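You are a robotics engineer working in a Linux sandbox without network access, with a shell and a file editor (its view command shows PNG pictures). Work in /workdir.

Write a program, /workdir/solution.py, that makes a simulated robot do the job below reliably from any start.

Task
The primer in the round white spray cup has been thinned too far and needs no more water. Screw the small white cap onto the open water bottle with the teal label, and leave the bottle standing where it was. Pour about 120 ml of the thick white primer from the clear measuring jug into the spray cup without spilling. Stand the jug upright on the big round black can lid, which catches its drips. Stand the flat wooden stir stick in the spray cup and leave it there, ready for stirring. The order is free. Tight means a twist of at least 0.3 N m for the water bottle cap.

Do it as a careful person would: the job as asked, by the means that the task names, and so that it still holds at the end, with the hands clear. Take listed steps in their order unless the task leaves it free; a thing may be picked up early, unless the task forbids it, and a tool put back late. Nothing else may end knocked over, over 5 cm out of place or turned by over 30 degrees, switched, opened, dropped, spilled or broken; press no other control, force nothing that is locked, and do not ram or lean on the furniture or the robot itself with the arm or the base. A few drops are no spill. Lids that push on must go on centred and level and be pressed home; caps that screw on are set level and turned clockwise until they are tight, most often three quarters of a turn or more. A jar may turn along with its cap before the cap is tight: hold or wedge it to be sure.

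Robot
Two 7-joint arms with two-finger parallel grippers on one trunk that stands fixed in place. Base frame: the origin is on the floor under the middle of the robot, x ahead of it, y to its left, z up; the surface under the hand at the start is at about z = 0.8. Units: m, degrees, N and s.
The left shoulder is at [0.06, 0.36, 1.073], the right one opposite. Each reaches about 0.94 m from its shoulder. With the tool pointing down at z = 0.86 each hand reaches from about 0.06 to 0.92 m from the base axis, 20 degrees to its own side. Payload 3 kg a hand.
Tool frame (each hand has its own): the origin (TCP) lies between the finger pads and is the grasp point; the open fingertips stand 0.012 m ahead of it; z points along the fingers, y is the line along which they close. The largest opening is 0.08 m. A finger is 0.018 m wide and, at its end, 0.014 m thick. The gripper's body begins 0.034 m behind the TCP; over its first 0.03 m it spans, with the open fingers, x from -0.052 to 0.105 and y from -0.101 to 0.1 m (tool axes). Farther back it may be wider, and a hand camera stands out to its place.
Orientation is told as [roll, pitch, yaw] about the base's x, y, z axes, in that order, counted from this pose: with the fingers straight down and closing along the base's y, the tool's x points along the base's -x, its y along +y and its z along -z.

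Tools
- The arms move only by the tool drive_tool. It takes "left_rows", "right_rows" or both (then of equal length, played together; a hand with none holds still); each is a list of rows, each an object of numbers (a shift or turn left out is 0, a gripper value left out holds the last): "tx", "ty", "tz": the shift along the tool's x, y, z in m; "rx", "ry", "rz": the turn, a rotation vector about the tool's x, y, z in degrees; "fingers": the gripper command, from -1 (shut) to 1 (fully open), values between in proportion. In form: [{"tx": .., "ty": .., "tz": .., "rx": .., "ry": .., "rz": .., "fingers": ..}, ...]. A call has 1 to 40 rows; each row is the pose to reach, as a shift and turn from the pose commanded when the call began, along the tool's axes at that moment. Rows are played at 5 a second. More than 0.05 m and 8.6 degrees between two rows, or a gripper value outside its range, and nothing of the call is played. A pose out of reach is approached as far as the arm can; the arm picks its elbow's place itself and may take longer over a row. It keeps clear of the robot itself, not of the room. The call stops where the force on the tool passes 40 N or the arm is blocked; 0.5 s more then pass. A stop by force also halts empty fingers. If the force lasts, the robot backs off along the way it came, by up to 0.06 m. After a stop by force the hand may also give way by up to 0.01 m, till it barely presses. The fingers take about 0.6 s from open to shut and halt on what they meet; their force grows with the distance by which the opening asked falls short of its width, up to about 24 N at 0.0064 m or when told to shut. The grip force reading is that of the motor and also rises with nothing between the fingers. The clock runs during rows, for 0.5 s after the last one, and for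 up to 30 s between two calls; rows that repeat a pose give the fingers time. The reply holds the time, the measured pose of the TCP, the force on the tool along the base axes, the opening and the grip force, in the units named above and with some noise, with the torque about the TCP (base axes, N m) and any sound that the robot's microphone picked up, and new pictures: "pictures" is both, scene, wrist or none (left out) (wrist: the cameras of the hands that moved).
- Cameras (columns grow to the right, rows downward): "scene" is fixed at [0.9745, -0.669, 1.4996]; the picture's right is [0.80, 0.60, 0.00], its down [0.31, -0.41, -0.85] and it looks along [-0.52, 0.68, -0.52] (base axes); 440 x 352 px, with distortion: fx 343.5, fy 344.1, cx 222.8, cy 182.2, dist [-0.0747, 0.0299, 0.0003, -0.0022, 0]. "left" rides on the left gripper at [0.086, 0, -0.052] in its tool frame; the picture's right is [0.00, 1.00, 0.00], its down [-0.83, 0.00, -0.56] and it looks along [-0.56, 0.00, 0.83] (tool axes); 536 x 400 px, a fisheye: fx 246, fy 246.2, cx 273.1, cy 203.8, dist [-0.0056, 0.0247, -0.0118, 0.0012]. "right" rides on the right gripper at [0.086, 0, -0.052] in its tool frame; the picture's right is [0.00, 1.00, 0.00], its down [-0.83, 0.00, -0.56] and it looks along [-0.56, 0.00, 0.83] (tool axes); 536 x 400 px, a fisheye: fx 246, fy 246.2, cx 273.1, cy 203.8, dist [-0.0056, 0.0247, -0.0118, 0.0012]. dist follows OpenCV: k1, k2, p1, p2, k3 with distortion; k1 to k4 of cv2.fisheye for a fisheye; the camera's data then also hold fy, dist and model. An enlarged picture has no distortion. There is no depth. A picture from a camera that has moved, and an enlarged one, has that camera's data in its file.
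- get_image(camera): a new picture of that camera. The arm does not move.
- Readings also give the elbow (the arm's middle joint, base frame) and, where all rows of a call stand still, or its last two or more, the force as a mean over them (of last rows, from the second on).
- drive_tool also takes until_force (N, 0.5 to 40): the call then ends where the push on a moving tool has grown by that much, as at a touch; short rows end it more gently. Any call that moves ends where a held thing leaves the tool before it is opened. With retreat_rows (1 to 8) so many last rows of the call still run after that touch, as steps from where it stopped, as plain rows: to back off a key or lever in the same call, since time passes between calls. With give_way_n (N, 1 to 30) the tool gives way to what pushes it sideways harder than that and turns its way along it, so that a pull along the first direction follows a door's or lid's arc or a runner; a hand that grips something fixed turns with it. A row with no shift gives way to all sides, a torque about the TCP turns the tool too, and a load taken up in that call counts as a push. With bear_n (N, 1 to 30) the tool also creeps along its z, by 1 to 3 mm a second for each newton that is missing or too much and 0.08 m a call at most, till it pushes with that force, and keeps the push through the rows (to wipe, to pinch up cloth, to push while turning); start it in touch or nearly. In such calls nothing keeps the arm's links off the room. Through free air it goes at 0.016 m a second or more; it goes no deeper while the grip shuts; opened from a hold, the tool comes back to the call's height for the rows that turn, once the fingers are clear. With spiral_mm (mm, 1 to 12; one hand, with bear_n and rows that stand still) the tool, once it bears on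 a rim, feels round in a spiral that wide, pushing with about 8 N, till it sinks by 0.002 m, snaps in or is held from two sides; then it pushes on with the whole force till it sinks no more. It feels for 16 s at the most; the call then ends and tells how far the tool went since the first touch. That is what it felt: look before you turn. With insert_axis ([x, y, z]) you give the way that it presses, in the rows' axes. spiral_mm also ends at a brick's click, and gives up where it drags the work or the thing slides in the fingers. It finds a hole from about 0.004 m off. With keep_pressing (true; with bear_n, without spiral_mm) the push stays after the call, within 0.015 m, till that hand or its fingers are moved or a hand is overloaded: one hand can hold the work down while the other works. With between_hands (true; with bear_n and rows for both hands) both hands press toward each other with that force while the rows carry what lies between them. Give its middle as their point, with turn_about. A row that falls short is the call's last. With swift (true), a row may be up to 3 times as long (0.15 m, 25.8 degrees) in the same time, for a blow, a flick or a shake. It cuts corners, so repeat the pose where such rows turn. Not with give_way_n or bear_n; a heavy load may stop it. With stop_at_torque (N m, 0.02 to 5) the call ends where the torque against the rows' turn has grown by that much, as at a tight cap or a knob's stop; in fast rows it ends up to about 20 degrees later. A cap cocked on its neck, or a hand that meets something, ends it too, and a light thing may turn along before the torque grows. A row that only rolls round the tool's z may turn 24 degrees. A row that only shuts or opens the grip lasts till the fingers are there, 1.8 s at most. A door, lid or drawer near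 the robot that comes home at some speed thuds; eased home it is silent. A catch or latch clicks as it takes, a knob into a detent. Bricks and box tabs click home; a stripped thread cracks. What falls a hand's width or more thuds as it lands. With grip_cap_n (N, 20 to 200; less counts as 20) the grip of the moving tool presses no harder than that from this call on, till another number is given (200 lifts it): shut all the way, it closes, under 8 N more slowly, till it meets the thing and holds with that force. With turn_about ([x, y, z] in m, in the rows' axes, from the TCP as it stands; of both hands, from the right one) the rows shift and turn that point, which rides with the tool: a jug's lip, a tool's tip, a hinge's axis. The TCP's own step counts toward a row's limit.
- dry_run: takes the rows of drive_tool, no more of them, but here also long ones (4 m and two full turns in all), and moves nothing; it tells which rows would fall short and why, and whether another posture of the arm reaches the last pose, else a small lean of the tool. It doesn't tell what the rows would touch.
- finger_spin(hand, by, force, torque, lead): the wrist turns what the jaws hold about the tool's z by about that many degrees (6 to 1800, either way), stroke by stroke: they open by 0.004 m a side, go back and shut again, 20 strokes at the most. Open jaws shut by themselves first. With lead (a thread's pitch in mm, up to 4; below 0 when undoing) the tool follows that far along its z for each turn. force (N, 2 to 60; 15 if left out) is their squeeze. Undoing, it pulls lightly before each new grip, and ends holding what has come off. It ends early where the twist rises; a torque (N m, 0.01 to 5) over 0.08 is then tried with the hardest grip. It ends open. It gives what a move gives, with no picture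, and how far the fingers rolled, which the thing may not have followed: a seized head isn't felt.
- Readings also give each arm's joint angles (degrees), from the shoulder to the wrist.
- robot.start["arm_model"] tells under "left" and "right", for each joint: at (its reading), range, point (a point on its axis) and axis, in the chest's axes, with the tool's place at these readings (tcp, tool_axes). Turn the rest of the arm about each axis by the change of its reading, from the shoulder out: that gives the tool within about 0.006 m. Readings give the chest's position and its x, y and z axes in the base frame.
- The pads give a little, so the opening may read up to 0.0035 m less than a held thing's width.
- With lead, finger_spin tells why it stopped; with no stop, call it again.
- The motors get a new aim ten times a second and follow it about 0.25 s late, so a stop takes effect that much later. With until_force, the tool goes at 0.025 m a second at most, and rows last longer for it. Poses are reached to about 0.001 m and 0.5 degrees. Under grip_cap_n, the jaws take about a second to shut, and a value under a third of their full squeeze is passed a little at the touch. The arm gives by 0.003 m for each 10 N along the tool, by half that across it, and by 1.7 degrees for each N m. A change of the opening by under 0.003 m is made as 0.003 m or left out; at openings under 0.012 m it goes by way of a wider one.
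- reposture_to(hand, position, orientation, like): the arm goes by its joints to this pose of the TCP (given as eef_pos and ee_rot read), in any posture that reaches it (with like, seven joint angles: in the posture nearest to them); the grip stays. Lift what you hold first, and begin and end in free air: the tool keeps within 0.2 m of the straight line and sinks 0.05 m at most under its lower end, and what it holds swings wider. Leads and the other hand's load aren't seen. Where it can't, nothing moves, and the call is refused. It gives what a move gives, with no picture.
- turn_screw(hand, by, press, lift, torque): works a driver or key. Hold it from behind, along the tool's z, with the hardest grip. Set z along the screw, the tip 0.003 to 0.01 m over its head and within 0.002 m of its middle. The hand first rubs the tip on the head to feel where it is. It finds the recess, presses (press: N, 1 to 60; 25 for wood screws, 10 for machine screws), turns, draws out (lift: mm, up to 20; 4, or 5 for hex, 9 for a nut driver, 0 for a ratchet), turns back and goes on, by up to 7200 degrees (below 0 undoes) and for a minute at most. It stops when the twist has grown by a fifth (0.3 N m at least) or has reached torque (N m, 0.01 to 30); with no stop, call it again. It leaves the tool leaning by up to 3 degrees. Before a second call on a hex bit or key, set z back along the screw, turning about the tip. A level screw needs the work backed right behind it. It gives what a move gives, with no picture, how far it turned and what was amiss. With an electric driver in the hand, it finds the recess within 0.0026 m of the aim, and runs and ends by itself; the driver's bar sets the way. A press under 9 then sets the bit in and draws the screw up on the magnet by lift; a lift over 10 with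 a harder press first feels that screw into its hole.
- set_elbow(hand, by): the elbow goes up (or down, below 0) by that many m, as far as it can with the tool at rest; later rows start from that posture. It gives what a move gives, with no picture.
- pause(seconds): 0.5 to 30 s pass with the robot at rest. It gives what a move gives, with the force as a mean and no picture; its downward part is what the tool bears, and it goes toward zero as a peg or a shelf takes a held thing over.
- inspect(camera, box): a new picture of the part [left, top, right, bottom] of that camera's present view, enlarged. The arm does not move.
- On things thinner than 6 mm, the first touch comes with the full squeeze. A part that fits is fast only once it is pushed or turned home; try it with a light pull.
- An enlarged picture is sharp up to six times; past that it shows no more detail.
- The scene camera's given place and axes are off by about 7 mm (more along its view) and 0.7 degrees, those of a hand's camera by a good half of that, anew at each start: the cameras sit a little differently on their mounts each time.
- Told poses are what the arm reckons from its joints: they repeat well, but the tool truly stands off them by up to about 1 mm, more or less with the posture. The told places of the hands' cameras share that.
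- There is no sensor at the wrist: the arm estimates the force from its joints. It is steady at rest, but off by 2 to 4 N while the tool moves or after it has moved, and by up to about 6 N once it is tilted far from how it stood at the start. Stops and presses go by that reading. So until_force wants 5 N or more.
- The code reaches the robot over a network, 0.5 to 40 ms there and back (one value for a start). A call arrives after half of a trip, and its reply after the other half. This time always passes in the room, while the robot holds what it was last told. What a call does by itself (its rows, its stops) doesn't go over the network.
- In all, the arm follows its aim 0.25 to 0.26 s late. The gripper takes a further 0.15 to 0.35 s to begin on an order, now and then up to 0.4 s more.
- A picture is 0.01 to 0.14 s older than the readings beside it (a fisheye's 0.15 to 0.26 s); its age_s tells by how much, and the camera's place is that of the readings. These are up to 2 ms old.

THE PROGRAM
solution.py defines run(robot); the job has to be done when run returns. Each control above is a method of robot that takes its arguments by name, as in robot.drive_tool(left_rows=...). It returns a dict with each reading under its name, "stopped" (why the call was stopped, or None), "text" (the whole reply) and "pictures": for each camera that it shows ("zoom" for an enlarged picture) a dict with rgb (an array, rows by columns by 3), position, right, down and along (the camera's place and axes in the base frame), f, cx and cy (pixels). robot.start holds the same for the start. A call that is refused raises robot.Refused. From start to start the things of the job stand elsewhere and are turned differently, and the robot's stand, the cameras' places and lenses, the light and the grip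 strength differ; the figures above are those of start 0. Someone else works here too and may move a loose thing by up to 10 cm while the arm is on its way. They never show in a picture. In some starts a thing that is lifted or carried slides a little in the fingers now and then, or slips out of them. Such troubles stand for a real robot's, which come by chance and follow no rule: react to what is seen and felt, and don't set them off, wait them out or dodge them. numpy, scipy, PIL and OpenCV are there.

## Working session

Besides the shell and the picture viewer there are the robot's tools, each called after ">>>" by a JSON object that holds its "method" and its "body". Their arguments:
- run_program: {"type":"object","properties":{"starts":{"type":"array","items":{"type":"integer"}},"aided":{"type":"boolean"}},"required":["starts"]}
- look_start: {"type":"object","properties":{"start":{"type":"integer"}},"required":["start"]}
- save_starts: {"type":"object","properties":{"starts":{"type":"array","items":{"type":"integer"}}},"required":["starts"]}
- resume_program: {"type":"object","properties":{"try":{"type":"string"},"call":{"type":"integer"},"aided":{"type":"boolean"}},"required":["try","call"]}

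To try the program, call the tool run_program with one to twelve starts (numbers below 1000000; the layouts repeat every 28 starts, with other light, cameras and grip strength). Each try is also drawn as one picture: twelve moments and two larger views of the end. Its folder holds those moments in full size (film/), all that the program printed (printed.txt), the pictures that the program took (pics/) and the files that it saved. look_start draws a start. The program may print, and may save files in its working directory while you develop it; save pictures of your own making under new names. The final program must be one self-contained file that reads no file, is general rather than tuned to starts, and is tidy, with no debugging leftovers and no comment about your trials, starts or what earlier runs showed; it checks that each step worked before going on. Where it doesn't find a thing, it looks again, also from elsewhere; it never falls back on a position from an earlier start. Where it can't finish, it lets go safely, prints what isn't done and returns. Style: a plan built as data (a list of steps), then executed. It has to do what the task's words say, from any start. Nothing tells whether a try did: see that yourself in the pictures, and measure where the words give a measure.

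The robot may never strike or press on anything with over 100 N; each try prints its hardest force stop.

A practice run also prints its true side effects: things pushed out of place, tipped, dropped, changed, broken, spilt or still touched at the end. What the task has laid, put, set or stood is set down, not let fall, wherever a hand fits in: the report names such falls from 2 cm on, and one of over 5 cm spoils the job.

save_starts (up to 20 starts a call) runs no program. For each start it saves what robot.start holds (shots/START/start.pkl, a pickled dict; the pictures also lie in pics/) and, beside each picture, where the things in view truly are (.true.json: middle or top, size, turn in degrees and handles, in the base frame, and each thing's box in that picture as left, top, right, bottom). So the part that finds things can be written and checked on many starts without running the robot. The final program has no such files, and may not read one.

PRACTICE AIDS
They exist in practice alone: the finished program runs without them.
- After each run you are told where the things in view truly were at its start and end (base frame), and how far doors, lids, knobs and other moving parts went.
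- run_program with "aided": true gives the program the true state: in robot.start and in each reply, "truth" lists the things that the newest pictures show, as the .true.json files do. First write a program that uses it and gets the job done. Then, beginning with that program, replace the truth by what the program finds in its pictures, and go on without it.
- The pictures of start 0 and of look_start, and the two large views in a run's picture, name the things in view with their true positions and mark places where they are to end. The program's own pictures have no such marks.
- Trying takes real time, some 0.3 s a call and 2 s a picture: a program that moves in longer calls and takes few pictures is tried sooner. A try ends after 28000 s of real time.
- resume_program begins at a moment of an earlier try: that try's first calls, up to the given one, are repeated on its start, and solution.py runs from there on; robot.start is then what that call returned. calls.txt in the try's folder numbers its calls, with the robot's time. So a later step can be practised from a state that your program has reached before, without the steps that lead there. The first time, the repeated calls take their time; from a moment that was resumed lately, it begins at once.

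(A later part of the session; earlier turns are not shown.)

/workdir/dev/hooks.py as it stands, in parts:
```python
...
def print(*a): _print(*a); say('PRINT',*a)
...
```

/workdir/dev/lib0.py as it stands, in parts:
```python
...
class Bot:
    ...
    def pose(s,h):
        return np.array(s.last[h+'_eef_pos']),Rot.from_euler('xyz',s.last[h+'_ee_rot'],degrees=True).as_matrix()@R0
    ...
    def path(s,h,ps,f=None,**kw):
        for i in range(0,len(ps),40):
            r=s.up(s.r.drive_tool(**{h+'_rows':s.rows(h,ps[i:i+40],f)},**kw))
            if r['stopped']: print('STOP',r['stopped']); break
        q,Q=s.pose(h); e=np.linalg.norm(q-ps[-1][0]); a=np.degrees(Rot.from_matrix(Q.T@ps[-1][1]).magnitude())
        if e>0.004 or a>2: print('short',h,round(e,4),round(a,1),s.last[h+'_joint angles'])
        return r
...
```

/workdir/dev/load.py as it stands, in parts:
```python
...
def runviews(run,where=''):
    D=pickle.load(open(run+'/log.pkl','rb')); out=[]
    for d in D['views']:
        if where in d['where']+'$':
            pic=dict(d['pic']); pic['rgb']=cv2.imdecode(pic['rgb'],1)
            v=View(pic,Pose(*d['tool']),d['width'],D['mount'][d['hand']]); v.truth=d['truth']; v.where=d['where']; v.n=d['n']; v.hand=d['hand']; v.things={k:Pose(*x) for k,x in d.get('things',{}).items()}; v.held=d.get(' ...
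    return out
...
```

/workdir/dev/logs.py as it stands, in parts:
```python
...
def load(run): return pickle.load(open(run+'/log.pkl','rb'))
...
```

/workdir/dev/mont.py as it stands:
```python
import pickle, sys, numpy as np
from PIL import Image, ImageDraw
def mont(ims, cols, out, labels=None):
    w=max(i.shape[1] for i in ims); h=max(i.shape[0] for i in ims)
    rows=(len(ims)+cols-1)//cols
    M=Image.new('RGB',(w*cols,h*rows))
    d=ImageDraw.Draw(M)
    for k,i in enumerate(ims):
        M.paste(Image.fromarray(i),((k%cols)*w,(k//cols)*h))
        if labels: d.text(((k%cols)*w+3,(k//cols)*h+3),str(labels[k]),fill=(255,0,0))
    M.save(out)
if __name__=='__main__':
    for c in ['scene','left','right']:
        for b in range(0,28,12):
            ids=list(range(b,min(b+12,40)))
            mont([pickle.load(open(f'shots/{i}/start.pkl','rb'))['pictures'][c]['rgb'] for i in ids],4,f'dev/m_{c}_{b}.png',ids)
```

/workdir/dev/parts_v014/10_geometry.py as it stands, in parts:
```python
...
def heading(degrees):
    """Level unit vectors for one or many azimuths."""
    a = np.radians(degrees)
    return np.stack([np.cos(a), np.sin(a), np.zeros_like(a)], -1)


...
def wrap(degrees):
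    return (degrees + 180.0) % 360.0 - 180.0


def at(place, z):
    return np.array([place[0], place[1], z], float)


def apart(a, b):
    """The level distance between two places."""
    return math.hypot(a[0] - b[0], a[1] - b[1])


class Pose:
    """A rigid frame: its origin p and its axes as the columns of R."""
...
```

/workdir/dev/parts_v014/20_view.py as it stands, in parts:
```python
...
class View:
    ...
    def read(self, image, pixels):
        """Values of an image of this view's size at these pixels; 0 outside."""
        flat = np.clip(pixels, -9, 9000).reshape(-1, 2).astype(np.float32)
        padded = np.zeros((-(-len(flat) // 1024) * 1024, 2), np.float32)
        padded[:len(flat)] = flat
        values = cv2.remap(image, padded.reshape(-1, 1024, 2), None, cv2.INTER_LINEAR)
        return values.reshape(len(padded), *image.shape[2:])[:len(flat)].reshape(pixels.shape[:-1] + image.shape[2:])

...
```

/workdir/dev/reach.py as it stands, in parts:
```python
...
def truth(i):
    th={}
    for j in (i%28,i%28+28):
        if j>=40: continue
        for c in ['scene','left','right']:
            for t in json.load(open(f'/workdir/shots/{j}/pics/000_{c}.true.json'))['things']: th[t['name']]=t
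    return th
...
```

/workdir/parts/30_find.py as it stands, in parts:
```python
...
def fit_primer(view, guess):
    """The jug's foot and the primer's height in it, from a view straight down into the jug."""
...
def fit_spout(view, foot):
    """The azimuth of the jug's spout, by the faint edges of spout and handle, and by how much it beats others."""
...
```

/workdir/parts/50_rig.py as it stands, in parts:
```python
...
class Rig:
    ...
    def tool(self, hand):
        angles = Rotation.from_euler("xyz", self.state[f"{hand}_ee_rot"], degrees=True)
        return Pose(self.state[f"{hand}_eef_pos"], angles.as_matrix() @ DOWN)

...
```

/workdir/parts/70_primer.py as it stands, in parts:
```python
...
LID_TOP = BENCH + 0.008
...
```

```bash
cd /workdir; cat parts/10_geometry.py parts/20_view.py parts/40_reach.py; cat dev/hooks.py dev/load.py dev/show.sh
```

```text
import contextlib
import heapq
import itertools
import math
from collections import namedtuple

import cv2
import numpy as np
from scipy import ndimage, optimize
from scipy.spatial.transform import Rotation

# ----------------------------------------------------------------------------- geometry

X, Y, Z = np.eye(3)
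DOWN = np.diag([-1.0, 1.0, -1.0])       # the tool's axes with the fingers straight down
BENCH = 0.80


class Trouble(Exception):
    """A step did not work out; the message says what was seen or felt."""


def expect(condition, otherwise):
    if not condition:
        raise Trouble(otherwise)


def unit(v):
    v = np.asarray(v, float)
    return v / np.linalg.norm(v, axis=-1, keepdims=True)


def turn(axis, degrees):
    return Rotation.from_rotvec(unit(axis) * math.radians(degrees)).as_matrix()


def heading(degrees):
    """Level unit vectors for one or many azimuths."""
    a = np.radians(degrees)
    return np.stack([np.cos(a), np.sin(a), np.zeros_like(a)], -1)


def azimuth(v):
    return math.degrees(math.atan2(v[1], v[0]))


def wrap(degrees):
    return (degrees + 180.0) % 360.0 - 180.0


def at(place, z):
    return np.array([place[0], place[1], z], float)


def apart(a, b):
    """The level distance between two places."""
    return math.hypot(a[0] - b[0], a[1] - b[1])


class Pose:
    """A rigid frame: its origin p and its axes as the columns of R."""

    def __init__(self, p=(0, 0, 0), R=np.eye(3)):
        self.p, self.R = np.asarray(p, float), np.asarray(R, float)

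    def __matmul__(self, other):
        if isinstance(other, Pose):
            return Pose(self.p + self.R @ other.p, self.R @ other.R)
        return np.asarray(other, float) @ self.R.T + self.p

    def __add__(self, shift):
        return Pose(self.p + shift, self.R)

    def inverse(self):
        return Pose(-self.R.T @ self.p, self.R.T)

    def nudged(self, step):
        """This frame after a shift (m) and a turn (rad) along its own axes."""
        return self @ Pose(step[:3], Rotation.from_rotvec(step[3:]).as_matrix())

    def turn_to(self, other):
        """The rotation vector (degrees, own axes) that leads to the other frame."""
        return Rotation.from_matrix(self.R.T @ other.R).as_rotvec(degrees=True)

    def gap(self, other):
        """Distance (m) and angle (degrees) to the other frame."""
        return np.linalg.norm(other.p - self.p), np.linalg.norm(self.turn_to(other))

    def toward(self, other, share):
        part = Rotation.from_rotvec(self.turn_to(other) * share, degrees=True).as_matrix()
        return Pose(self.p + (other.p - self.p) * share, self.R @ part)


def tool_axes(yaw, lean=0.0):
    """Fingers down, leaning `lean` degrees toward the azimuth `yaw`, with the camera behind them."""
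    return turn(Z, yaw) @ turn(Y, -lean) @ DOWN


# ----------------------------------------------------------------------------- pictures

class View:
    """A picture with its camera; `mount` corrects the told place of a hand's camera."""

    def __init__(self, picture, tool=None, opening=0.08, mount=np.zeros(6)):
        self.rgb = np.asarray(picture["rgb"], np.float32)
        axes = np.column_stack([picture[k] for k in ("right", "down", "along")])
        self.told = Pose(picture["position"], Rotation.from_matrix(axes).as_matrix())
        self.pose = self.told.nudged(mount)
        self.focal = np.array([picture["f"], picture.get("fy", picture["f"])])
        self.centre = np.array([picture["cx"], picture["cy"]]) - 0.5      # counted from the first pixel's middle
        self.model, self.dist = picture.get("model"), picture.get("dist")
        self.tool, self.opening = tool, opening
        self.clear = self._clear_pixels()
        self.pale = blur(self.rgb[..., 1:].mean(-1), 0.8)      # green and blue set white off from wood best
        self._tones = {}

    def project(self, points):
        x, y, z = np.moveaxis((np.asarray(points, float) - self.pose.p) @ self.pose.R, -1, 0)
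        k = self.dist
        if self.model == "fisheye":
            r = np.hypot(x, y) + 1e-12
            t = np.minimum(np.arctan2(r, z), 1.5)
            gain = t * np.polyval([k[3], k[2], k[1], k[0], 1], t * t) / r
            a, b = x * gain, y * gain
        else:
            z = np.maximum(z, 1e-4)
            a, b = x / z, y / z
            if self.model == "radial":
                r2 = np.minimum(a * a + b * b, 1.5)
                gain = np.polyval([k[4], k[1], k[0], 1], r2)
                a, b = (a * gain + 2 * k[2] * a * b + k[3] * (r2 + 2 * a * a),
                        b * gain + 2 * k[3] * a * b + k[2] * (r2 + 2 * b * b))
        return np.stack([a, b], -1) * self.focal + self.centre

    def _clear_pixels(self):
        """1 where neither the hand's own parts nor the rim of the lens are in the way."""
        height, width = self.rgb.shape[:2]
        clear = np.zeros((height, width), np.uint8)
        clear[2:-2, 2:-2] = 1
        if self.model == "fisheye":
            v, u = np.mgrid[:height, :width]
            clear[np.hypot(u - self.centre[0], v - self.centre[1]) > 0.485 * width] = 0
        if self.tool is None:
            return clear
        half = self.opening / 2
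        boxes = [((-0.03, 0.022), (y, y + 0.02), (-0.06, -0.033)) for y in np.arange(-0.1, 0.09, 0.02)]
        for side in (-1, 1):
            boxes.append(((-0.011, 0.011), (side * (half - 0.002), side * (half + 0.016)), (-0.014, 0.014)))
            boxes.append(((-0.013, 0.013), (side * (half + 0.002), side * (half + 0.028)), (-0.034, -0.008)))
        for box in boxes:
            corners = self.project(self.tool @ np.array(list(itertools.product(*box))))
            cv2.fillConvexPoly(clear, cv2.convexHull(np.clip(corners, -9000, 9000).astype(np.int32)), 0)
        return clear

    def read(self, image, pixels):
        """Values of an image of this view's size at these pixels; 0 outside."""
        flat = np.clip(pixels, -9, 9000).reshape(-1, 2).astype(np.float32)
        padded = np.zeros((-(-len(flat) // 1024) * 1024, 2), np.float32)
        padded[:len(flat)] = flat
        values = cv2.remap(image, padded.reshape(-1, 1024, 2), None, cv2.INTER_LINEAR)
        return values.reshape(len(padded), *image.shape[2:])[:len(flat)].reshape(pixels.shape[:-1] + image.shape[2:])

    def tones(self, reach):
        """Log colours, smoothed for comparing pixels that lie `reach` to each side of an edge."""
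        if reach not in self._tones:
            self._tones[reach] = np.log(blur(self.rgb, 0.4 * reach) + 15)
        return self._tones[reach]

    def sample(self, points):
        """The colours at these points of the room, and whether the view shows them."""
        pixels = self.project(points)
        return self.read(self.rgb, pixels), self.read(self.clear, pixels) > 0


def grid(x_range, y_range, step, z=BENCH):
    x, y = np.meshgrid(np.arange(*x_range, step), np.arange(*y_range, step), indexing="ij")
    return np.stack([x, y, np.full_like(x, z)], -1)


def blur(image, sigma):
    return cv2.GaussianBlur(np.asarray(image, np.float32), (0, 0), sigma)


def woodiness(rgb):
    return (rgb[..., 0] - rgb[..., 2]) / (rgb[..., 0] + 10)


def calibrate(views):
    """The correction of one camera's mount that makes the bench's grain agree in all its views."""
    step = 0.002
    points = grid((0.2, 0.9), (-0.75, 0.75), step)
    mount = np.zeros(6)
    prior = np.diag(1 / np.array([0.005] * 3 + [0.01] * 3) ** 2)
    for sigma in (3.0, 3.0, 2.0, 2.0, 1.2, 1.2, 1.0, 1.0):
        layers = []
        for view in views:
            view.pose = view.told.nudged(mount)
            rgb, seen = view.sample(points)
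            ray = points - view.pose.p
            wood = seen & (woodiness(cv2.blur(rgb, (3, 3))) > 0.15) & (unit(ray)[..., 2] < -0.55)
            grey = np.log(rgb[..., 1] + rgb[..., 2] + 20)
            fine, broad = (blur(grey * wood, s) / (blur(wood, s) + 1e-6) for s in (sigma, 3 * sigma + 1))
            grain = fine - broad
            grain /= np.sqrt(blur(grain * grain * wood, 10) / (blur(wood, 10) + 1e-6)) + 0.005
            gx, gy = np.gradient(grain, step)
            pull = np.stack([gx, gy, -(gx * ray[..., 0] + gy * ray[..., 1]) / ray[..., 2]], -1)
            slope = -np.concatenate([pull @ view.pose.R, np.cross(ray, pull) @ view.pose.R], -1)
            layers.append((grain, slope, blur(wood, 2 + sigma) > 0.97))
        normal, push, agreement = prior.copy(), -prior @ mount, []
        for (grain_a, slope_a, ok_a), (grain_b, slope_b, ok_b) in itertools.combinations(layers, 2):
            both = ok_a & ok_b
            error, slope = (grain_a - grain_b)[both], (slope_a - slope_b)[both]
            local = blur((grain_a - grain_b) ** 2 * both, 6)[both]
            weight = 0.05 / (0.1 + local + error ** 2)
            normal += (slope.T * weight) @ slope
            push -= slope.T @ (weight * error)
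            agreement.append(error)
        mount = mount + np.linalg.solve(normal, push)
    for view in views:
        view.pose = view.told.nudged(mount)
    errors = np.abs(np.concatenate(agreement))
    return mount, len(errors) > 3000 and np.median(errors) < 0.5



# ----------------------------------------------------------------------------- reach and clearance

SIDES = {"left": 1, "right": -1}
OTHER = {"left": "right", "right": "left"}
WRIST = np.array([0, 0, -0.207])                 # the wrist's middle on the tool's axis
CAMERA = np.array([0.086, 0, -0.052])

# Things as upright cylinders: (offset along the thing's x, radius, height).
BULK = {
    "cup": [(0, 0.068, 0.075), (0, 0.06, 0.092), (0, 0.052, 0.106), (0, 0.042, 0.12)],
    "bottle": [(0, 0.031, 0.145), (0, 0.028, 0.165), (0, 0.022, 0.18), (0, 0.016, 0.203)],
    "jug": [(0, 0.06, 0.145), (0.052, 0.02, 0.145), (-0.072, 0.012, 0.139), (-0.09, 0.012, 0.137)],
    "can": [(0, 0.09, 0.19)],
    "lid": [(0, 0.084, 0.009)],
    "cap": [(0, 0.015, 0.01)],
    "stick": [(x, 0.015, 0.004) for x in np.linspace(0.014, 0.291, 16)],
    "stood stick": [(0, 0.1, 0.31)],
}


def shoulder(hand):
    return np.array([0.06, 0.36 * SIDES[hand], 1.073])


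def spare_reach(hand, tool):
    """How much farther the arm could stretch than this pose asks."""
    way = shoulder(hand) - tool @ WRIST
    along = way @ tool.R[:, 2]
    return 0.719 - math.hypot(along, np.linalg.norm(way - along * tool.R[:, 2]) - 0.088)


def wrist_roll(hand, tool):
    """The tool's yaw, counted on within the last joint's travel, and how far it is from that travel's middle."""
    z = tool.R[:, 2]
    upright = turn(np.cross(z, -Z) + 1e-9 * X, math.degrees(math.acos(np.clip(-z[2], -1, 1))))
    middle = azimuth(tool.p - shoulder(hand)) - 45 * SIDES[hand]
    off = wrap(azimuth(-(upright @ tool.R[:, 0])) - middle)
    return middle + off, off


def box_points(*ranges, spacing=0.011):
    """Points over the faces of a box."""
    axes = [np.linspace(low, high, 1 + math.ceil(abs(high - low) / spacing)) for low, high in ranges]
    return np.array([p for p in itertools.product(*axes) if any(v in r for v, r in zip(p, ranges))])


def tube_points(radius, low, high, spacing=0.02):
    return circle(np.linspace(low, high, 1 + math.ceil((high - low) / spacing))[:, None] * Z, radius, 20).reshape(-1, 3)


HAND_BODY = np.concatenate([
    box_points((-0.02, 0.02), (-0.102, 0.102), (-0.103, -0.034), spacing=0.014),
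    box_points((-0.053, -0.03), (-0.016, 0.016), (-0.078, -0.04)),
    box_points((0.075, 0.108), (-0.013, 0.013), (-0.085, -0.048)),
    box_points((0.02, 0.075), (-0.013, 0.013), (-0.11, -0.08), spacing=0.02),
    box_points((-0.03, 0.03), (-0.09, 0.104), (-0.148, -0.106), spacing=0.025),
    tube_points(0.048, -0.28, -0.105)])
JUG_BODY = np.concatenate([circle(h * Z, bore(h) + 0.002, 28) for h in np.linspace(0, JUG_TOP, 9)]
                          + [box_points((-0.101, -0.087), (-0.011, 0.011), (0.035, 0.138)), [(SPOUT_TIP, 0, JUG_TOP)]])


def finger_points(opening):
    half = opening / 2
    finger = np.concatenate([box_points((-0.009, 0.009), (half, half + 0.014), (-0.008, 0.012)),
                             box_points((-0.011, 0.011), (half + 0.006, half + 0.027), (-0.034, -0.01))])
    return np.concatenate([finger, finger * (1, -1, 1)])


def hand_points(opening):
    return np.concatenate([HAND_BODY, finger_points(opening)])


def clearance(things, points, but=()):
    """The least gap between points (or balls, with a radius each) and the things not named in `but`."""
    least = 1.0
    for name, pose in things.items():
        if name not in but:
            offset, radius, height = np.transpose(BULK[name])
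            axes = pose @ (offset[:, None] * X)
            out = np.hypot(points[:, :1] - axes[:, 0], points[:, 1:2] - axes[:, 1]) - radius
            up = points[:, 2:3] - axes[:, 2] - height
            gaps = np.where((out > 0) & (up > 0), np.hypot(out, up), np.maximum(out, up))
            least = min(least, (gaps - points[:, 3:].sum(1, keepdims=True)).min())
    return least


HAND_BALLS = np.array([(0, y, -0.068, 0.042) for y in (-0.07, -0.025, 0.025, 0.07)]
                      + [(0.09, 0, -0.066, 0.028), (-0.04, 0, -0.06, 0.026), (0, 0, -0.13, 0.05),
                         (0, -0.06, -0.127, 0.04), (0, 0.065, -0.127, 0.04)])


class Arm:
    """An arm's joints, which follow the tool with the least motion, as the robot's do."""

    def __init__(self, model, chest):
        self.zero = np.radians(model["at"])
        self.low, self.high = np.radians(model["range"]).T
        self.points, self.axes = chest @ model["point"], unit(model["axis"]) @ chest.R.T
        self.tool = chest @ Pose(model["tcp"], Rotation.from_matrix(np.transpose(model["tool_axes"])).as_matrix())

    def frames(self, joints):
        """A point on each joint's axis, those axes, and the tool."""
        turns = Rotation.from_rotvec(self.axes * (joints - self.zero)[:, None]).as_matrix()
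        p, R, points, axes = np.zeros(3), np.eye(3), np.empty((7, 3)), np.empty((7, 3))
        for k in range(7):
            points[k], axes[k], R = p + R @ self.points[k], R @ self.axes[k], R @ turns[k]
            p = points[k] - R @ self.points[k]
        return points, axes, Pose(p, R) @ self.tool

    def track(self, joints, goal):
        """The joints after a short step of the tool to `goal`, or None where they cannot follow."""
        for _ in range(8):
            points, axes, tool = self.frames(joints)
            miss = np.concatenate([goal.p - tool.p, 0.5 * np.cross(tool.R.T, goal.R.T).sum(0)])
            if np.abs(miss).max() < 0.0015:
                return joints
            slope = np.hstack([np.cross(axes, tool.p - points), axes]).T
            for _ in range(2):
                step = slope.T @ np.linalg.solve(slope @ slope.T + 1e-4 * np.eye(6), miss)
                stuck = ((joints >= self.high) & (step > 0)) | ((joints <= self.low) & (step < 0))
                if not stuck.any():
                    break
                slope[:, stuck] = 0
            joints = np.clip(joints + step * min(1.0, 0.3 / np.abs(step).max()), self.low, self.high)
        return None

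    def balls(self, joints):
        """The arm's links and then its hand as balls (x, y, z, radius)."""
        points, axes, tool = self.frames(joints)
        elbow, wrist, side = points[3], points[4], axes[5]
        fore = axes[4] * np.sign(axes[4] @ (elbow - wrist))
        links = [(*(points[1] + (points[2] - points[1]) * share), 0.07) for share in (0.3, 0.6, 0.9)]
        links += [(*(elbow + aside * axes[3]), 0.062) for aside in (-0.05, 0.05)]
        links += [(*(wrist + back * fore + aside * side), radius) for back, aside, radius in
                  ((0.33, 0, 0.06), (0.24, 0, 0.06), (0.17, 0.045, 0.055), (0.085, 0.08, 0.04), (0, 0.095, 0.052),
                   (0, 0.05, 0.052), (0, 0, 0.055))]
        links += [(*(tool @ (depth * Z)), 0.05) for depth in (-0.19, -0.24)]
        return np.vstack([links, np.column_stack([tool @ HAND_BALLS[:, :3], HAND_BALLS[:, 3]])])


def sweep(hand, start, goal, stride=0.16, swing=25):
    """Poses from start to goal that turn the way the wrist can; a plain yaw keeps what is held level."""
    yaw = wrist_roll(hand, goal)[0] - wrist_roll(hand, start)[0]
    rest = Pose(goal.p, turn(Z, -yaw) @ goal.R)
    shift, angle = start.gap(rest)
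    count = 1 + int(max(shift / stride, (abs(yaw) + angle) / swing))
    steps = [(share, start.toward(rest, share)) for share in np.arange(1, count + 1) / count]
    return [Pose(pose.p, turn(Z, yaw * share) @ pose.R) for share, pose in steps]


def paced(start, waypoints, pace=1.0):
    """The way through the waypoints in steps that fit a row; a lower pace makes them shorter."""
    steps = []
    for here, there in zip([start, *waypoints], waypoints):
        shift, angle = here.gap(there)
        count = math.ceil(max(shift / 0.042, angle / 7.5) / pace - 0.01)
        steps += [here.toward(there, (k + 1) / count) for k in range(count)]
    return steps


def raised(pose, points, floor):
    """The pose, lifted if need be so that all these points of the tool are above the floor."""
    return pose + max(0.0, floor - (pose @ points)[:, 2].min()) * Z


def rest_pose(hand):
    return Pose((0.34, 0.54 * SIDES[hand], 1.24), DOWN)


# ---- dev hooks: log calls, truth and pictures
import pickle as _pk, sys as _sys, time as _time
np.set_printoptions(precision=4, suppress=True, linewidth=200)
_NM={'cup':'spray cup','jug':'measuring jug','cap':'water bottle cap','lid':'primer can lid','bottle':'water bottle','can':'primer can','stick':'stir stick'}
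_T={}; _LOG=[]; _VIEWS=[]; _TXT=[]; _OBJ={}
def _tpose(n):
    t=_T.get(_NM.get(n))
    if t is None: return None
    c=at(t['centre'],0.8)
    if n=='jug': return Pose(c-0.0145*heading(t['yaw']),turn(Z,t['yaw']+180))
    if n=='stick': return Pose(c+0.1525*heading(t['yaw']),turn(Z,t['yaw']+180))
    return Pose(c)
def _stack():
    f=_sys._getframe(2); out=[]
    while f is not None:
        if isinstance(f.f_locals.get('self'),(Bench,Primer,Cap,Stick)) and len(f.f_code.co_name)>1 and not f.f_code.co_name.startswith(('_','<')): out.append(f.f_code.co_name)
        f=f.f_back
    return '/'.join(out[::-1])
def say(*a): _TXT.append(' '.join(str(x) for x in a))
_print=print
def print(*a): _print(*a); say('PRINT',*a)
_call=Rig.call
def _logged(self,name,**a):
    t0=_time.time(); r=_call(self,name,**a); dt=_time.time()-t0; where=_stack(); s=self.state; n=len(_LOG)+1
    held={x.name:h for h,x in _OBJ['bench'].held.items()} if hasattr(_OBJ.get('bench'),'held') else {}; notes=[]
    for t in r.get('truth') or []:
        k=[k for k,v in _NM.items() if v==t['name']]; old=_T.get(t['name'])
        if k and old and k[0] not in held and (np.linalg.norm(np.subtract(old['centre'],t['centre']))>0.004 or abs(wrap(old['yaw']-t['yaw']))>8):
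            notes.append('  MOVED %s %s y%s -> %s y%s t%s'%(k[0],old['centre'],old['yaw'],t['centre'],t['yaw'],t['tilt']))
        if k and k[0] in held and k[0]!='bottle' and name=='drive_tool':
            notes.append('  inhand %s %s t%s'%(k[0],np.round(1000*(self.tool(held[k[0]]).inverse()@np.array(t['centre']))).astype(int),t['tilt']))
        _T[t['name']]=dict(t)
    _LOG.append(dict(name=name,where=where,args={k:(v if 'rows' not in k else len(v)) for k,v in a.items()},truth={k:dict(v) for k,v in _T.items()},fresh=[t['name'] for t in r.get('truth') or []],
        read={k:v for k,v in r.items() if k not in('pictures','truth')}))
    hs=[h for h in SIDES if h+'_rows' in a or a.get('hand')==h]
    if name=='dry_run':
        if any('fall short' in k for k in r): say(n,where,'DRY FAIL',r['text'][:160].replace('\n',' '))
    elif hs:
        h=hs[0]; say(n,'%.0fs'%s['clock'],where,h[0],np.array(s[h+'_eef_pos']),'w',s[h+'_width'],'F',s[h+'_ft_force'],'q',np.round(s[h+'_joint angles']).astype(int),('STOP '+r['stopped'][:110]) if r['stopped'] else '',('HEARD %s'%r['heard']) if r.get('heard') else '')
        if name=='finger_spin': say('   ',{k:v for k,v in r.items() if not k.startswith(('left_','right_','chest','text','truth','pictures'))},r['left_grasp_force'])
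    for x in notes: say(x)
    return r
Rig.call=_logged
_view=Rig.view
def _kept(self,hand,picture):
    v=_view(self,hand,picture)
    _VIEWS.append(dict(n=len(_LOG),where=_stack(),hand=hand,pic={k:(cv2.imencode('.png',x)[1] if k=='rgb' else x) for k,x in picture.items()},tool=(v.tool.p,v.tool.R),width=v.opening,truth={k:dict(t) for k,t in _T.items()},
        things={k:(p.p,p.R) for k,p in _OBJ['bench'].things.items()},held={h:(x.name,x.grasp.p,x.grasp.R) for h,x in _OBJ['bench'].held.items()}))
    return v
Rig.view=_kept
def _report(cls,name):
    f=getattr(cls,name)
    def g(self,*a,**k):
        r=f(self,*a,**k); o=[]
        for n,p in _OBJ['bench'].things.items():
            t=_tpose(n)
            if name=='survey' or (n in name and name!='examine_bottle') or (n,name)==('bottle','examine_neck'):
                o.append(('%s %+.1f,%+.1f'%(n,*(1000*(p.p-t.p)[:2]))+(' %+.1fdeg'%wrap(yaw_of(p)-yaw_of(t)) if n in('jug','stick') else '')) if t else '%s %s'%(n,p.p[:2].round(3)))
        say('  =',name,*o,('full %.0f left %.0f poured %.0f'%(self.full,self.left,self.full-self.left) if 'jug' in name else '')); return r
    setattr(cls,name,g)
for _c in (Bench,Primer,Cap,Stick):
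    for _n in [n for n in vars(_c) if n.startswith(('examine','survey'))]: _report(_c,_n)
_init=Bench.__init__
def _keep(self,robot):
    _OBJ['bench']=self; _init(self,robot)
    for t in robot.start.get('truth') or []: _T[t['name']]=dict(t)
Bench.__init__=_keep
_run=run
def run(robot):
    t0=_time.time()
    try: _run(robot)
    except Exception:
        import traceback; print(traceback.format_exc()[-900:])
    finally:
        open('log.txt','w').write('\n'.join(_TXT)+'\n')
        _pk.dump(dict(log=_LOG,views=_VIEWS,mount=_OBJ['bench'].rig.mount),open('log.pkl','wb'))
        _print('calls',len(_LOG),'clock',_OBJ['bench'].rig.state['clock'],'real %.0f'%(_time.time()-t0))

def _wrapfit(name,fmt):
    f=globals()[name]
    def g(*a,**k):
        r=f(*a,**k)
        if _sys._getframe(1).f_locals.get('self') is not None: say('  ~',name,_sys._getframe(1).f_code.co_name,fmt(a,r))
        return r
    globals()[name]=g
_wrapfit('refit',lambda a,r:'%s %.2f %.1f'%(a[1],r[1],1000*apart(r[0].p,a[2].p)))
_wrapfit('fit_neck',lambda a,r:'%.2f'%r[1])
_wrapfit('fit_held_cap',lambda a,r:'%s %.2f proud %.1f'%(np.round(r[0]*1000,1),r[1],1000*(a[0][0].tool.p[2]-r[0][2]-SEATED)))
_wrapfit('fit_held_stick',lambda a,r:'%s %s %.2f'%(np.round(1000*(r[0].inverse()@PINCH-a[1].inverse()@PINCH),1),np.round(a[1].turn_to(r[0]),1),r[1]))
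_wrapfit('spot_stood_stick',lambda a,r:'%.2f'%r)
_wrapfit('fit_cup',lambda a,r:'%.2f'%r[1])
_wrapfit('fit_stick',lambda a,r:'%.2f'%r[1])
_wrapfit('fit_round',lambda a,r:'%s %.2f'%(a[1],r[1]))
_wrapfit('fit_primer',lambda a,r:'%.2f'%r[2])
_wrapfit('fit_spout',lambda a,r:'%.2f'%r[1])
_search=Bench.search
def _s(self,name):
    r=_search(self,name); _OBJ.setdefault('ev',[]).append('%s %.2f'%(name,r[1]))
    if name=='can': say('  ~ evidence',*_OBJ.pop('ev'))
    return r
Bench.search=_s
_choose=Bench.choose
def _c(self,options,way_of,what,then=()):
    o=_choose(self,options,way_of,what,then)
    if "the cap" in what: say("  ~ plan cap",o[0],"lean",o[2])
    if 'stick' in what: say('  ~ plan',o[0],'along %.3f yaw %.0f way %.0f side %d'%(o[1].p[0],azimuth(-o[1].R[:,0]),o[2],o[3]))
    return o
Bench.choose=_c
import glob, pickle, sys, time, os
from PIL import Image, ImageDraw
for _f in sorted(glob.glob('/workdir/parts/*.py')): exec(compile(open(_f).read(),_f,'exec'))
np.set_printoptions(precision=4,suppress=True,linewidth=200)
sys.path.insert(0,'/workdir/dev')
from mont import mont
def toolpose(d): return Pose(d['pos'],Rotation.from_euler('xyz',d['rot'],degrees=True).as_matrix()@DOWN)
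def mkview(d,mount=np.zeros(6)): return View(d['pic'],toolpose(d),d['width'],mount)
def dataset(run):
    data=pickle.load(open(run+'/data.pkl','rb'))
    mf=run+'/mount.pkl'
    if not os.path.exists(mf):
        pickle.dump({h:calibrate([mkview(d) for d in data if d['hand']==h and d['tag'].startswith('survey')])[0] for h in('left','right')},open(mf,'wb'))
    m=pickle.load(open(mf,'rb'))
    V={}
    for d in data:
        v=mkview(d,m[d['hand']]); v.truth=d['truth']; V[d['tag']+(d['hand'][0] if d['tag'].startswith('survey') else '')]=v
    return V,data[-1]['truth']
def draw(v,pts=(),col=(255,0,0),img=None,sc=1):
    im=np.clip(v.rgb,0,255).astype(np.uint8).copy() if img is None else img
    if sc!=1 and img is None: im=cv2.resize(im,None,fx=sc,fy=sc,interpolation=cv2.INTER_CUBIC)
    if len(pts):
        for u in (v.project(np.asarray(pts).reshape(-1,3))+0.5)*sc-0.5:
            if np.all(np.abs(u)<5000): cv2.circle(im,(int(round(u[0])),int(round(u[1]))),0,col,-1)
    return im
def runviews(run,where=''):
    D=pickle.load(open(run+'/log.pkl','rb')); out=[]
    for d in D['views']:
        if where in d['where']+'$':
            pic=dict(d['pic']); pic['rgb']=cv2.imdecode(pic['rgb'],1)
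            v=View(pic,Pose(*d['tool']),d['width'],D['mount'][d['hand']]); v.truth=d['truth']; v.where=d['where']; v.n=d['n']; v.hand=d['hand']; v.things={k:Pose(*x) for k,x in d.get('things',{}).items()}; v.held=d.get('held'); out.append(v)
    return out
def u8(v,sc=1): return cv2.resize(np.clip(v.rgb,0,255).astype(np.uint8),None,fx=sc,fy=sc,interpolation=cv2.INTER_AREA)
#!/bin/bash
grep -v "inhand\|^    {" /workdir/runs/$1/log.txt | sed 's/ F \[[^]]*\]//' | grep -v "survey [lr] \|/release\|/park " | cut -c1-165
```

```bash
cd /workdir; ls runs | tail -30; dev/show.sh runs/016_63 | cut -c1-220 | head -70
```

```text
012_start23
012_start24
012_start25
013_start26
013_start27
014_start28
014_start30
014_start31
014_start33
014_start34
014_start35
014_start36
014_start38
014_start39
014_start43
014_start45
014_start52
015_start33
016_start56
016_start58
016_start60
016_start61
016_start63
016_start71
016_start72
016_start73
016_start75
016_start76
016_start80
016_start81grep: /workdir/runs/runs/016_63/log.txt: No such file or directory
```

```bash
cd /workdir; dev/show.sh 016_start63 | cut -c1-200 | grep -n "STOP\|PRINT\|=\|~" | head -70
```

```text
1:  ~ evidence cup 0.76 jug 0.67 lid 0.70 bottle 0.48 stick 0.92 cap 0.60 can 0.37
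2:  = survey cup +1.6,-1.7 jug -2.1,+0.8 +75.0deg lid -2.7,-0.3 bottle +0.2,-1.5 stick -0.9,-2.2 +0.2deg cap -0.9,-1.7 can [ 1.006 -0.146] 
4:  ~ fit_primer examine_jug 1.00
5:  ~ fit_spout examine_jug 0.28
6:  = examine_jug jug -0.3,+1.0 +0.0deg full 411 left 411 poured 0
8:  ~ fit_cup examine_cup 0.87
9:  = examine_cup cup -0.5,-0.4 
11:  ~ refit confirm jug 0.86 1.7
18:  ~ refit confirm cup 0.69 4.2
21:  ~ refit confirm cup 0.69 7.6
28:  ~ refit confirm lid 0.54 4.5
29:37 120s stand_jug/lower r [0.3894 0.2733 0.9415] w 0.0042 q [ 38  36  30  94 -34  49  43] STOP stopped in row 19 (right hand): the force on the tool changed by as mu
31:  ~ fit_primer examine_jug 1.00
32:  ~ fit_spout examine_jug 0.03
33:PRINT pour about 120 ml of primer into the spray cup: the jug's spout cannot be made out
34:  ~ evidence cup 0.70 jug 0.91 lid 0.49 bottle 0.52 stick 0.93 cap 0.68 can 0.23
35:  = survey cup +0.5,+3.6 jug +5.6,+0.1 +8.0deg lid -2.7,-0.3 bottle +0.2,-1.5 stick +0.7,-2.0 +0.6deg cap -0.9,-1.7 can -10.6,+20.9 
37:  ~ fit_primer examine_jug 0.98
38:  ~ fit_spout examine_jug 0.03
39:PRINT pour about 120 ml of primer into the spray cup: the jug's spout cannot be made out
40:  ~ evidence cup 0.74 jug 0.92 lid 0.53 bottle 0.47 stick 0.93 cap 0.45 can 0.37
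41:  = survey cup +0.5,+3.6 jug +5.6,+0.1 +8.0deg lid -2.7,-0.3 bottle +0.2,-1.5 stick -1.3,-1.0 +0.3deg cap +263.1,+78.0 can +2.4,+2.0 
43:  ~ fit_primer examine_jug 1.00
44:  ~ fit_spout examine_jug 0.02
45:PRINT pour about 120 ml of primer into the spray cup: the jug's spout cannot be made out
46:  ~ evidence cup 0.76 jug 0.92 lid 0.47 bottle 0.50 stick 0.93 cap 0.60 can 0.37
47:  = survey cup +0.5,+3.6 jug +5.6,+0.1 +8.0deg lid -2.7,-0.3 bottle +0.2,-1.5 stick -0.9,-1.8 +0.3deg cap -0.9,-1.4 can +2.4,+2.0 
49:  ~ fit_primer examine_jug 1.00
50:  ~ fit_spout examine_jug 0.01
51:PRINT pour about 120 ml of primer into the spray cup: the jug's spout cannot be made out
52:  ~ evidence cup 0.70 jug 0.91 lid 0.50 bottle 0.53 stick 0.92 cap 0.68 can 0.23
53:  = survey cup +0.5,+3.6 jug +5.6,+0.1 +8.0deg lid -2.7,-0.3 bottle +0.2,-1.5 stick -0.0,-2.3 +0.4deg cap -0.9,-1.4 can -11.2,+20.9 
55:  ~ fit_primer examine_jug 1.00
56:  ~ fit_spout examine_jug 0.02
57:PRINT pour about 120 ml of primer into the spray cup: the jug's spout cannot be made out
58:  ~ evidence cup 0.74 jug 0.93 lid 0.53 bottle 0.47 stick 0.93 cap 0.45 can 0.37
59:  = survey cup +0.5,+3.6 jug +5.6,+0.1 +8.0deg lid -2.7,-0.3 bottle +0.2,-1.5 stick -1.1,-1.1 +0.3deg cap +262.8,+78.1 can +1.5,+2.0 
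61:  ~ fit_primer examine_jug 1.00
62:  ~ fit_spout examine_jug 0.02
63:PRINT stand the jug on the can lid: the jug's spout cannot be made out
64:  ~ evidence cup 0.76 jug 0.93 lid 0.47 bottle 0.50 stick 0.93 cap 0.59 can 0.36
65:  = survey cup +0.5,+3.6 jug +5.6,+0.1 +8.0deg lid -2.7,-0.3 bottle +0.2,-1.5 stick -0.8,-2.0 +0.4deg cap -0.6,-2.0 can +1.5,+2.0 
67:  ~ fit_primer examine_jug 1.00
68:  ~ fit_spout examine_jug 0.00
69:PRINT stand the jug on the can lid: the jug's spout cannot be made out
70:  ~ evidence cup 0.69 jug 0.91 lid 0.50 bottle 0.53 stick 0.92 cap 0.68 can 0.22
71:  = survey cup +0.5,+3.6 jug +5.6,+0.1 +8.0deg lid -2.7,-0.3 bottle +0.2,-1.5 stick -0.4,-2.0 +0.4deg cap -0.6,-2.0 can -11.1,+20.7 
73:  ~ fit_primer examine_jug 0.99
74:  ~ fit_spout examine_jug 0.00
75:PRINT stand the jug on the can lid: the jug's spout cannot be made out
76:  ~ evidence cup 0.74 jug 0.93 lid 0.53 bottle 0.47 stick 0.93 cap 0.45 can 0.38
77:  = survey cup +0.5,+3.6 jug +5.6,+0.1 +8.0deg lid -2.7,-0.3 bottle +0.2,-1.5 stick -1.4,-1.0 +0.2deg cap +263.1,+78.2 can +1.6,+1.7 
79:  ~ fit_primer examine_jug 1.00
80:  ~ fit_spout examine_jug 0.06
81:PRINT stand the jug on the can lid: the jug's spout cannot be made out
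82:  ~ evidence cup 0.76 jug 0.93 lid 0.48 bottle 0.50 stick 0.93 cap 0.61 can 0.36
83:  = survey cup +0.5,+3.6 jug +5.6,+0.1 +8.0deg lid -2.7,-0.3 bottle +0.2,-1.5 stick -0.7,-2.4 +0.3deg cap -0.6,-2.4 can +1.6,+1.7 
85:  ~ fit_primer examine_jug 0.99
86:  ~ fit_spout examine_jug 0.02
87:PRINT stand the jug on the can lid: the jug's spout cannot be made out
88:  ~ evidence cup 0.69 jug 0.91 lid 0.50 bottle 0.53 stick 0.92 cap 0.67 can 0.22
89:  = survey cup +0.5,+3.6 jug +5.6,+0.1 +8.0deg lid -2.7,-0.3 bottle +0.2,-1.5 stick -0.5,-1.8 +0.4deg cap -0.6,-2.4 can -9.2,+21.3 
91:  ~ fit_primer examine_jug 1.00
92:  ~ fit_spout examine_jug 0.01
93:PRINT stand the jug on the can lid: the jug's spout cannot be made out
94:  ~ evidence cup 0.73 jug 0.93 lid 0.53 bottle 0.47 stick 0.93 cap 0.45 can 0.37
95:  = survey cup +0.5,+3.6 jug +5.6,+0.1 +8.0deg lid -2.7,-0.3 bottle +0.2,-1.5 stick -1.4,-1.2 +0.2deg cap +263.1,+78.2 can +1.9,+1.5 
97:  ~ fit_round examine_neck fitted cap 0.32
98:  ~ fit_neck examine_neck 0.93
99:  = examine_neck bottle -0.2,-0.4 
```

```bash
cd /workdir; cat dev/t_spot.py | head -20; cat > dev/t_spout_data.py <<'E'
exec(open('/workdir/dev/load.py').read())
out=[]
for run in sorted(glob.glob('/workdir/runs/*')):
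    if not os.path.exists(run+'/log.pkl'): continue
    try: vs=runviews(run,'examine_jug$')
    except Exception as e: print(run,'skip',e); continue
    seen=[]
    for v in vs:
        t=v.truth.get('measuring jug')
        if t is None or v.model=='fisheye': continue
        c=np.array(t['centre']); yaw=t['yaw']+180; foot=at(c-0.0145*heading(t['yaw']),0.8 if c[2]<0.877 else LID_TOP)
        if sum(apart(foot,s)<0.003 for s in seen)>=2: continue
        seen.append(foot)
        found,level,share=fit_primer(v,Pose(foot))
        if share<0.5: continue
        y,lead=fit_spout(v,found)
        out.append(dict(run=run[14:],n=v.n,rgb=v.rgb.astype(np.uint8),found=found,yaw=yaw,level=level,v=dict(pic=dict(position=v.pose.p,right=v.pose.R[:,0],down=v.pose.R[:,1],along=v.pose.R[:,2],f=v.focal[0],fy=v.focal[1],cx=v.centre[0]+.5,cy=v.centre[1]+.5),tool=(v.tool.p,v.tool.R),opening=v.opening)))
        print(run[14:],v.n,'lid' if foot[2]>0.801 else 'bench','%+.1f %.2f'%(wrap(y-yaw),lead),end=' | ')
pickle.dump(out,open('/workdir/dev/spout.pkl','wb'))
E
python dev/t_spout_data.py
```

```text
exec(open('/workdir/dev/load.py').read())
NM={'cup':'spray cup','jug':'measuring jug','cap':'water bottle cap','lid':'primer can lid','bottle':'water bottle','can':'primer can','stick':'stir stick'}
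def tpose(T,n):
    if NM[n] not in T: return None
    t=T[NM[n]]; c=at(t['centre'],0.8)
    if n=='jug': return Pose(c-0.0145*heading(t['yaw']),turn(Z,t['yaw']+180))
    if n=='stick': return Pose(c+0.1525*heading(t['yaw']),turn(Z,t['yaw']+180))
    return Pose(c)
def err(a,b): return '%+.1f,%+.1f'%tuple(1000*(a.p-b.p)[:2])
if __name__=='__main__':
  for i in range(12):
    V,T=dataset(f'runs/008_start{i}'); vs=[v for k,v in V.items() if k.startswith('survey')]
    t0=time.time(); o=[]
    st,s=spot_stick(vs); t=tpose(T,'stick'); o.append('stick %s %.1f s%.2f'%(err(st,t),wrap(yaw_of(st)-yaw_of(t)),s))
    st,s=fit_stick([V['stick_z']],st); o.append('-> %s %.1f q%.2f'%(err(st,t),wrap(yaw_of(st)-yaw_of(t)),s))
    c,s=spot(vs,'cap',taken=[(st@(x*X),0.024) for x in np.arange(0,0.31,0.01)]); t=tpose(T,'cap'); o.append('| cap %s s%.2f'%(err(c,t),s))
    c,s=fit_round(vs,'cap',c); o.append('-> %s q%.2f'%(err(c,t),s))
    c,s=spot(vs,'cup'); t=tpose(T,'cup'); c,s=fit_round([V['cup_z']],'cup',c); o.append('| cup %s q%.2f'%(err(c,t),s))
    c,s=spot(vs,'jug'); t=tpose(T,'jug'); f,h,q=fit_primer(V['jug_z'],c); y,m=fit_spout(V['jug_z'],f); o.append('| jug %s h%.1f q%.2f yaw %.0f m%.2f'%(err(Pose(f),t),h*1000,q,wrap(y-yaw_of(t)),m))
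    print(i,*o,'%.0fs'%(time.time()-t0))
010_start5 9 bench +0.0 0.51 | 010_start5 28 lid +1.0 0.38 | 012_start12 8 bench -1.0 0.58 | 012_start12 47 lid +1.0 0.47 | 012_start13 8 bench -1.0 0.41 | 012_start13 48 lid +1.0 0.28 | 012_start15 8 bench +0.0 0.64 | 012_start15 52 lid +0.0 0.62 | 012_start16 8 bench +0.0 0.55 | 012_start16 49 lid +0.0 0.25 | 012_start16 52 lid +0.0 0.24 | 012_start17 8 bench -1.0 0.61 | 012_start17 47 lid +0.0 0.51 | 012_start18 8 bench +0.0 0.63 | 012_start18 49 lid +1.0 0.57 | 012_start19 8 bench +0.0 0.68 | 012_start19 48 lid +0.0 0.43 | 012_start20 8 bench +0.0 0.35 | 012_start20 47 lid +0.0 0.54 | 012_start22 8 bench +1.0 0.44 | 012_start22 50 lid -1.0 0.43 | 012_start23 8 bench -1.0 0.51 | 012_start23 47 lid +0.0 0.37 | 012_start24 8 bench +0.0 0.57 | 012_start24 48 lid +0.0 0.42 | 012_start25 8 bench +0.0 0.55 | 012_start25 50 lid +1.0 0.57 | 013_start26 8 bench +0.0 0.63 | 013_start26 44 lid +0.0 0.26 | 013_start26 47 lid +0.0 0.33 | 013_start27 8 bench +0.0 0.33 | 013_start27 42 lid -2.0 0.30 | 013_start27 45 lid -2.0 0.30 | 014_start28 8 bench +0.0 0.33 | 014_start28 44 lid +1.0 0.27 | 014_start28 47 lid +1.0 0.32 | 014_start30 8 bench -1.0 0.51 | 014_start30 45 lid +1.0 0.34 | 014_start30 48 lid +1.0 0.24 | 014_start31 8 bench -1.0 0.43 | 014_start31 43 lid +0.0 0.52 | 014_start31 46 lid +0.0 0.50 | 014_start33 8 bench +0.0 0.36 | 014_start33 44 lid +0.0 0.39 | 014_start33 47 lid +0.0 0.41 | 014_start34 8 bench -1.0 0.45 | 014_start34 45 lid +0.0 0.28 | 014_start34 48 lid +0.0 0.26 | 014_start35 8 bench +0.0 0.30 | 014_start35 146 bench +0.0 0.31 | 014_start35 171 lid +1.0 0.20 | 014_start36 8 bench +0.0 0.32 | 014_start36 44 lid +1.0 0.38 | 014_start36 47 lid +1.0 0.40 | 014_start38 8 bench +0.0 0.56 | 014_start38 43 lid +1.0 0.47 |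 014_start38 46 lid +1.0 0.47 | 014_start39 8 bench -1.0 0.57 | 014_start39 45 lid +1.0 0.23 | 014_start39 83 lid +1.0 0.33 | 014_start43 8 bench +0.0 0.61 | 014_start43 34 bench +0.0 0.20 | 014_start43 72 lid +0.0 0.30 | 014_start43 75 lid +0.0 0.32 | 014_start45 8 bench -1.0 0.52 | 014_start45 43 lid +1.0 0.12 | 014_start45 46 lid +1.0 0.08 | 014_start52 8 bench +0.0 0.63 | 014_start52 44 lid +0.0 0.43 | 014_start52 47 lid +0.0 0.43 | 016_start56 8 bench +0.0 0.31 | 016_start56 46 lid +0.0 0.40 | 016_start56 49 lid +0.0 0.40 | 016_start58 8 bench -1.0 0.40 | 016_start58 47 lid +1.0 0.17 | 016_start58 50 lid +0.0 0.19 | 016_start60 8 bench -1.0 0.57 | 016_start60 48 lid -1.0 0.57 | 016_start60 51 lid +0.0 0.55 | 016_start61 8 bench +0.0 0.26 | 016_start61 46 lid +0.0 0.25 | 016_start61 85 lid +0.0 0.46 | 016_start61 88 lid +0.0 0.38 | 016_start63 8 bench +0.0 0.28 | 016_start63 46 lid +1.0 0.03 | 016_start63 60 lid +1.0 0.03 | 016_start71 8 bench -1.0 0.64 | 016_start71 48 lid +0.0 0.21 | 016_start71 51 lid +0.0 0.21 | 016_start72 8 bench -1.0 0.58 | 016_start72 47 lid +1.0 0.34 | 016_start72 50 lid +1.0 0.27 | 016_start73 8 bench +0.0 0.61 | 016_start73 45 lid +1.0 0.50 | 016_start73 48 lid +1.0 0.46 | 016_start75 8 bench +0.0 0.64 | 016_start75 45 lid -1.0 0.44 | 016_start75 48 lid -1.0 0.43 | 016_start76 8 bench +0.0 0.46 | 016_start76 45 lid +0.0 0.51 | 016_start76 82 lid +1.0 0.36 | 016_start76 85 lid +1.0 0.33 | 016_start80 8 bench +0.0 0.56 | 016_start80 46 lid +1.0 0.45 | 016_start80 49 lid +1.0 0.43 | 016_start81 8 bench +0.0 0.61 | 016_start81 47 lid +0.0 0.37 | 016_start81 50 lid +0.0 0.32 | 
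```

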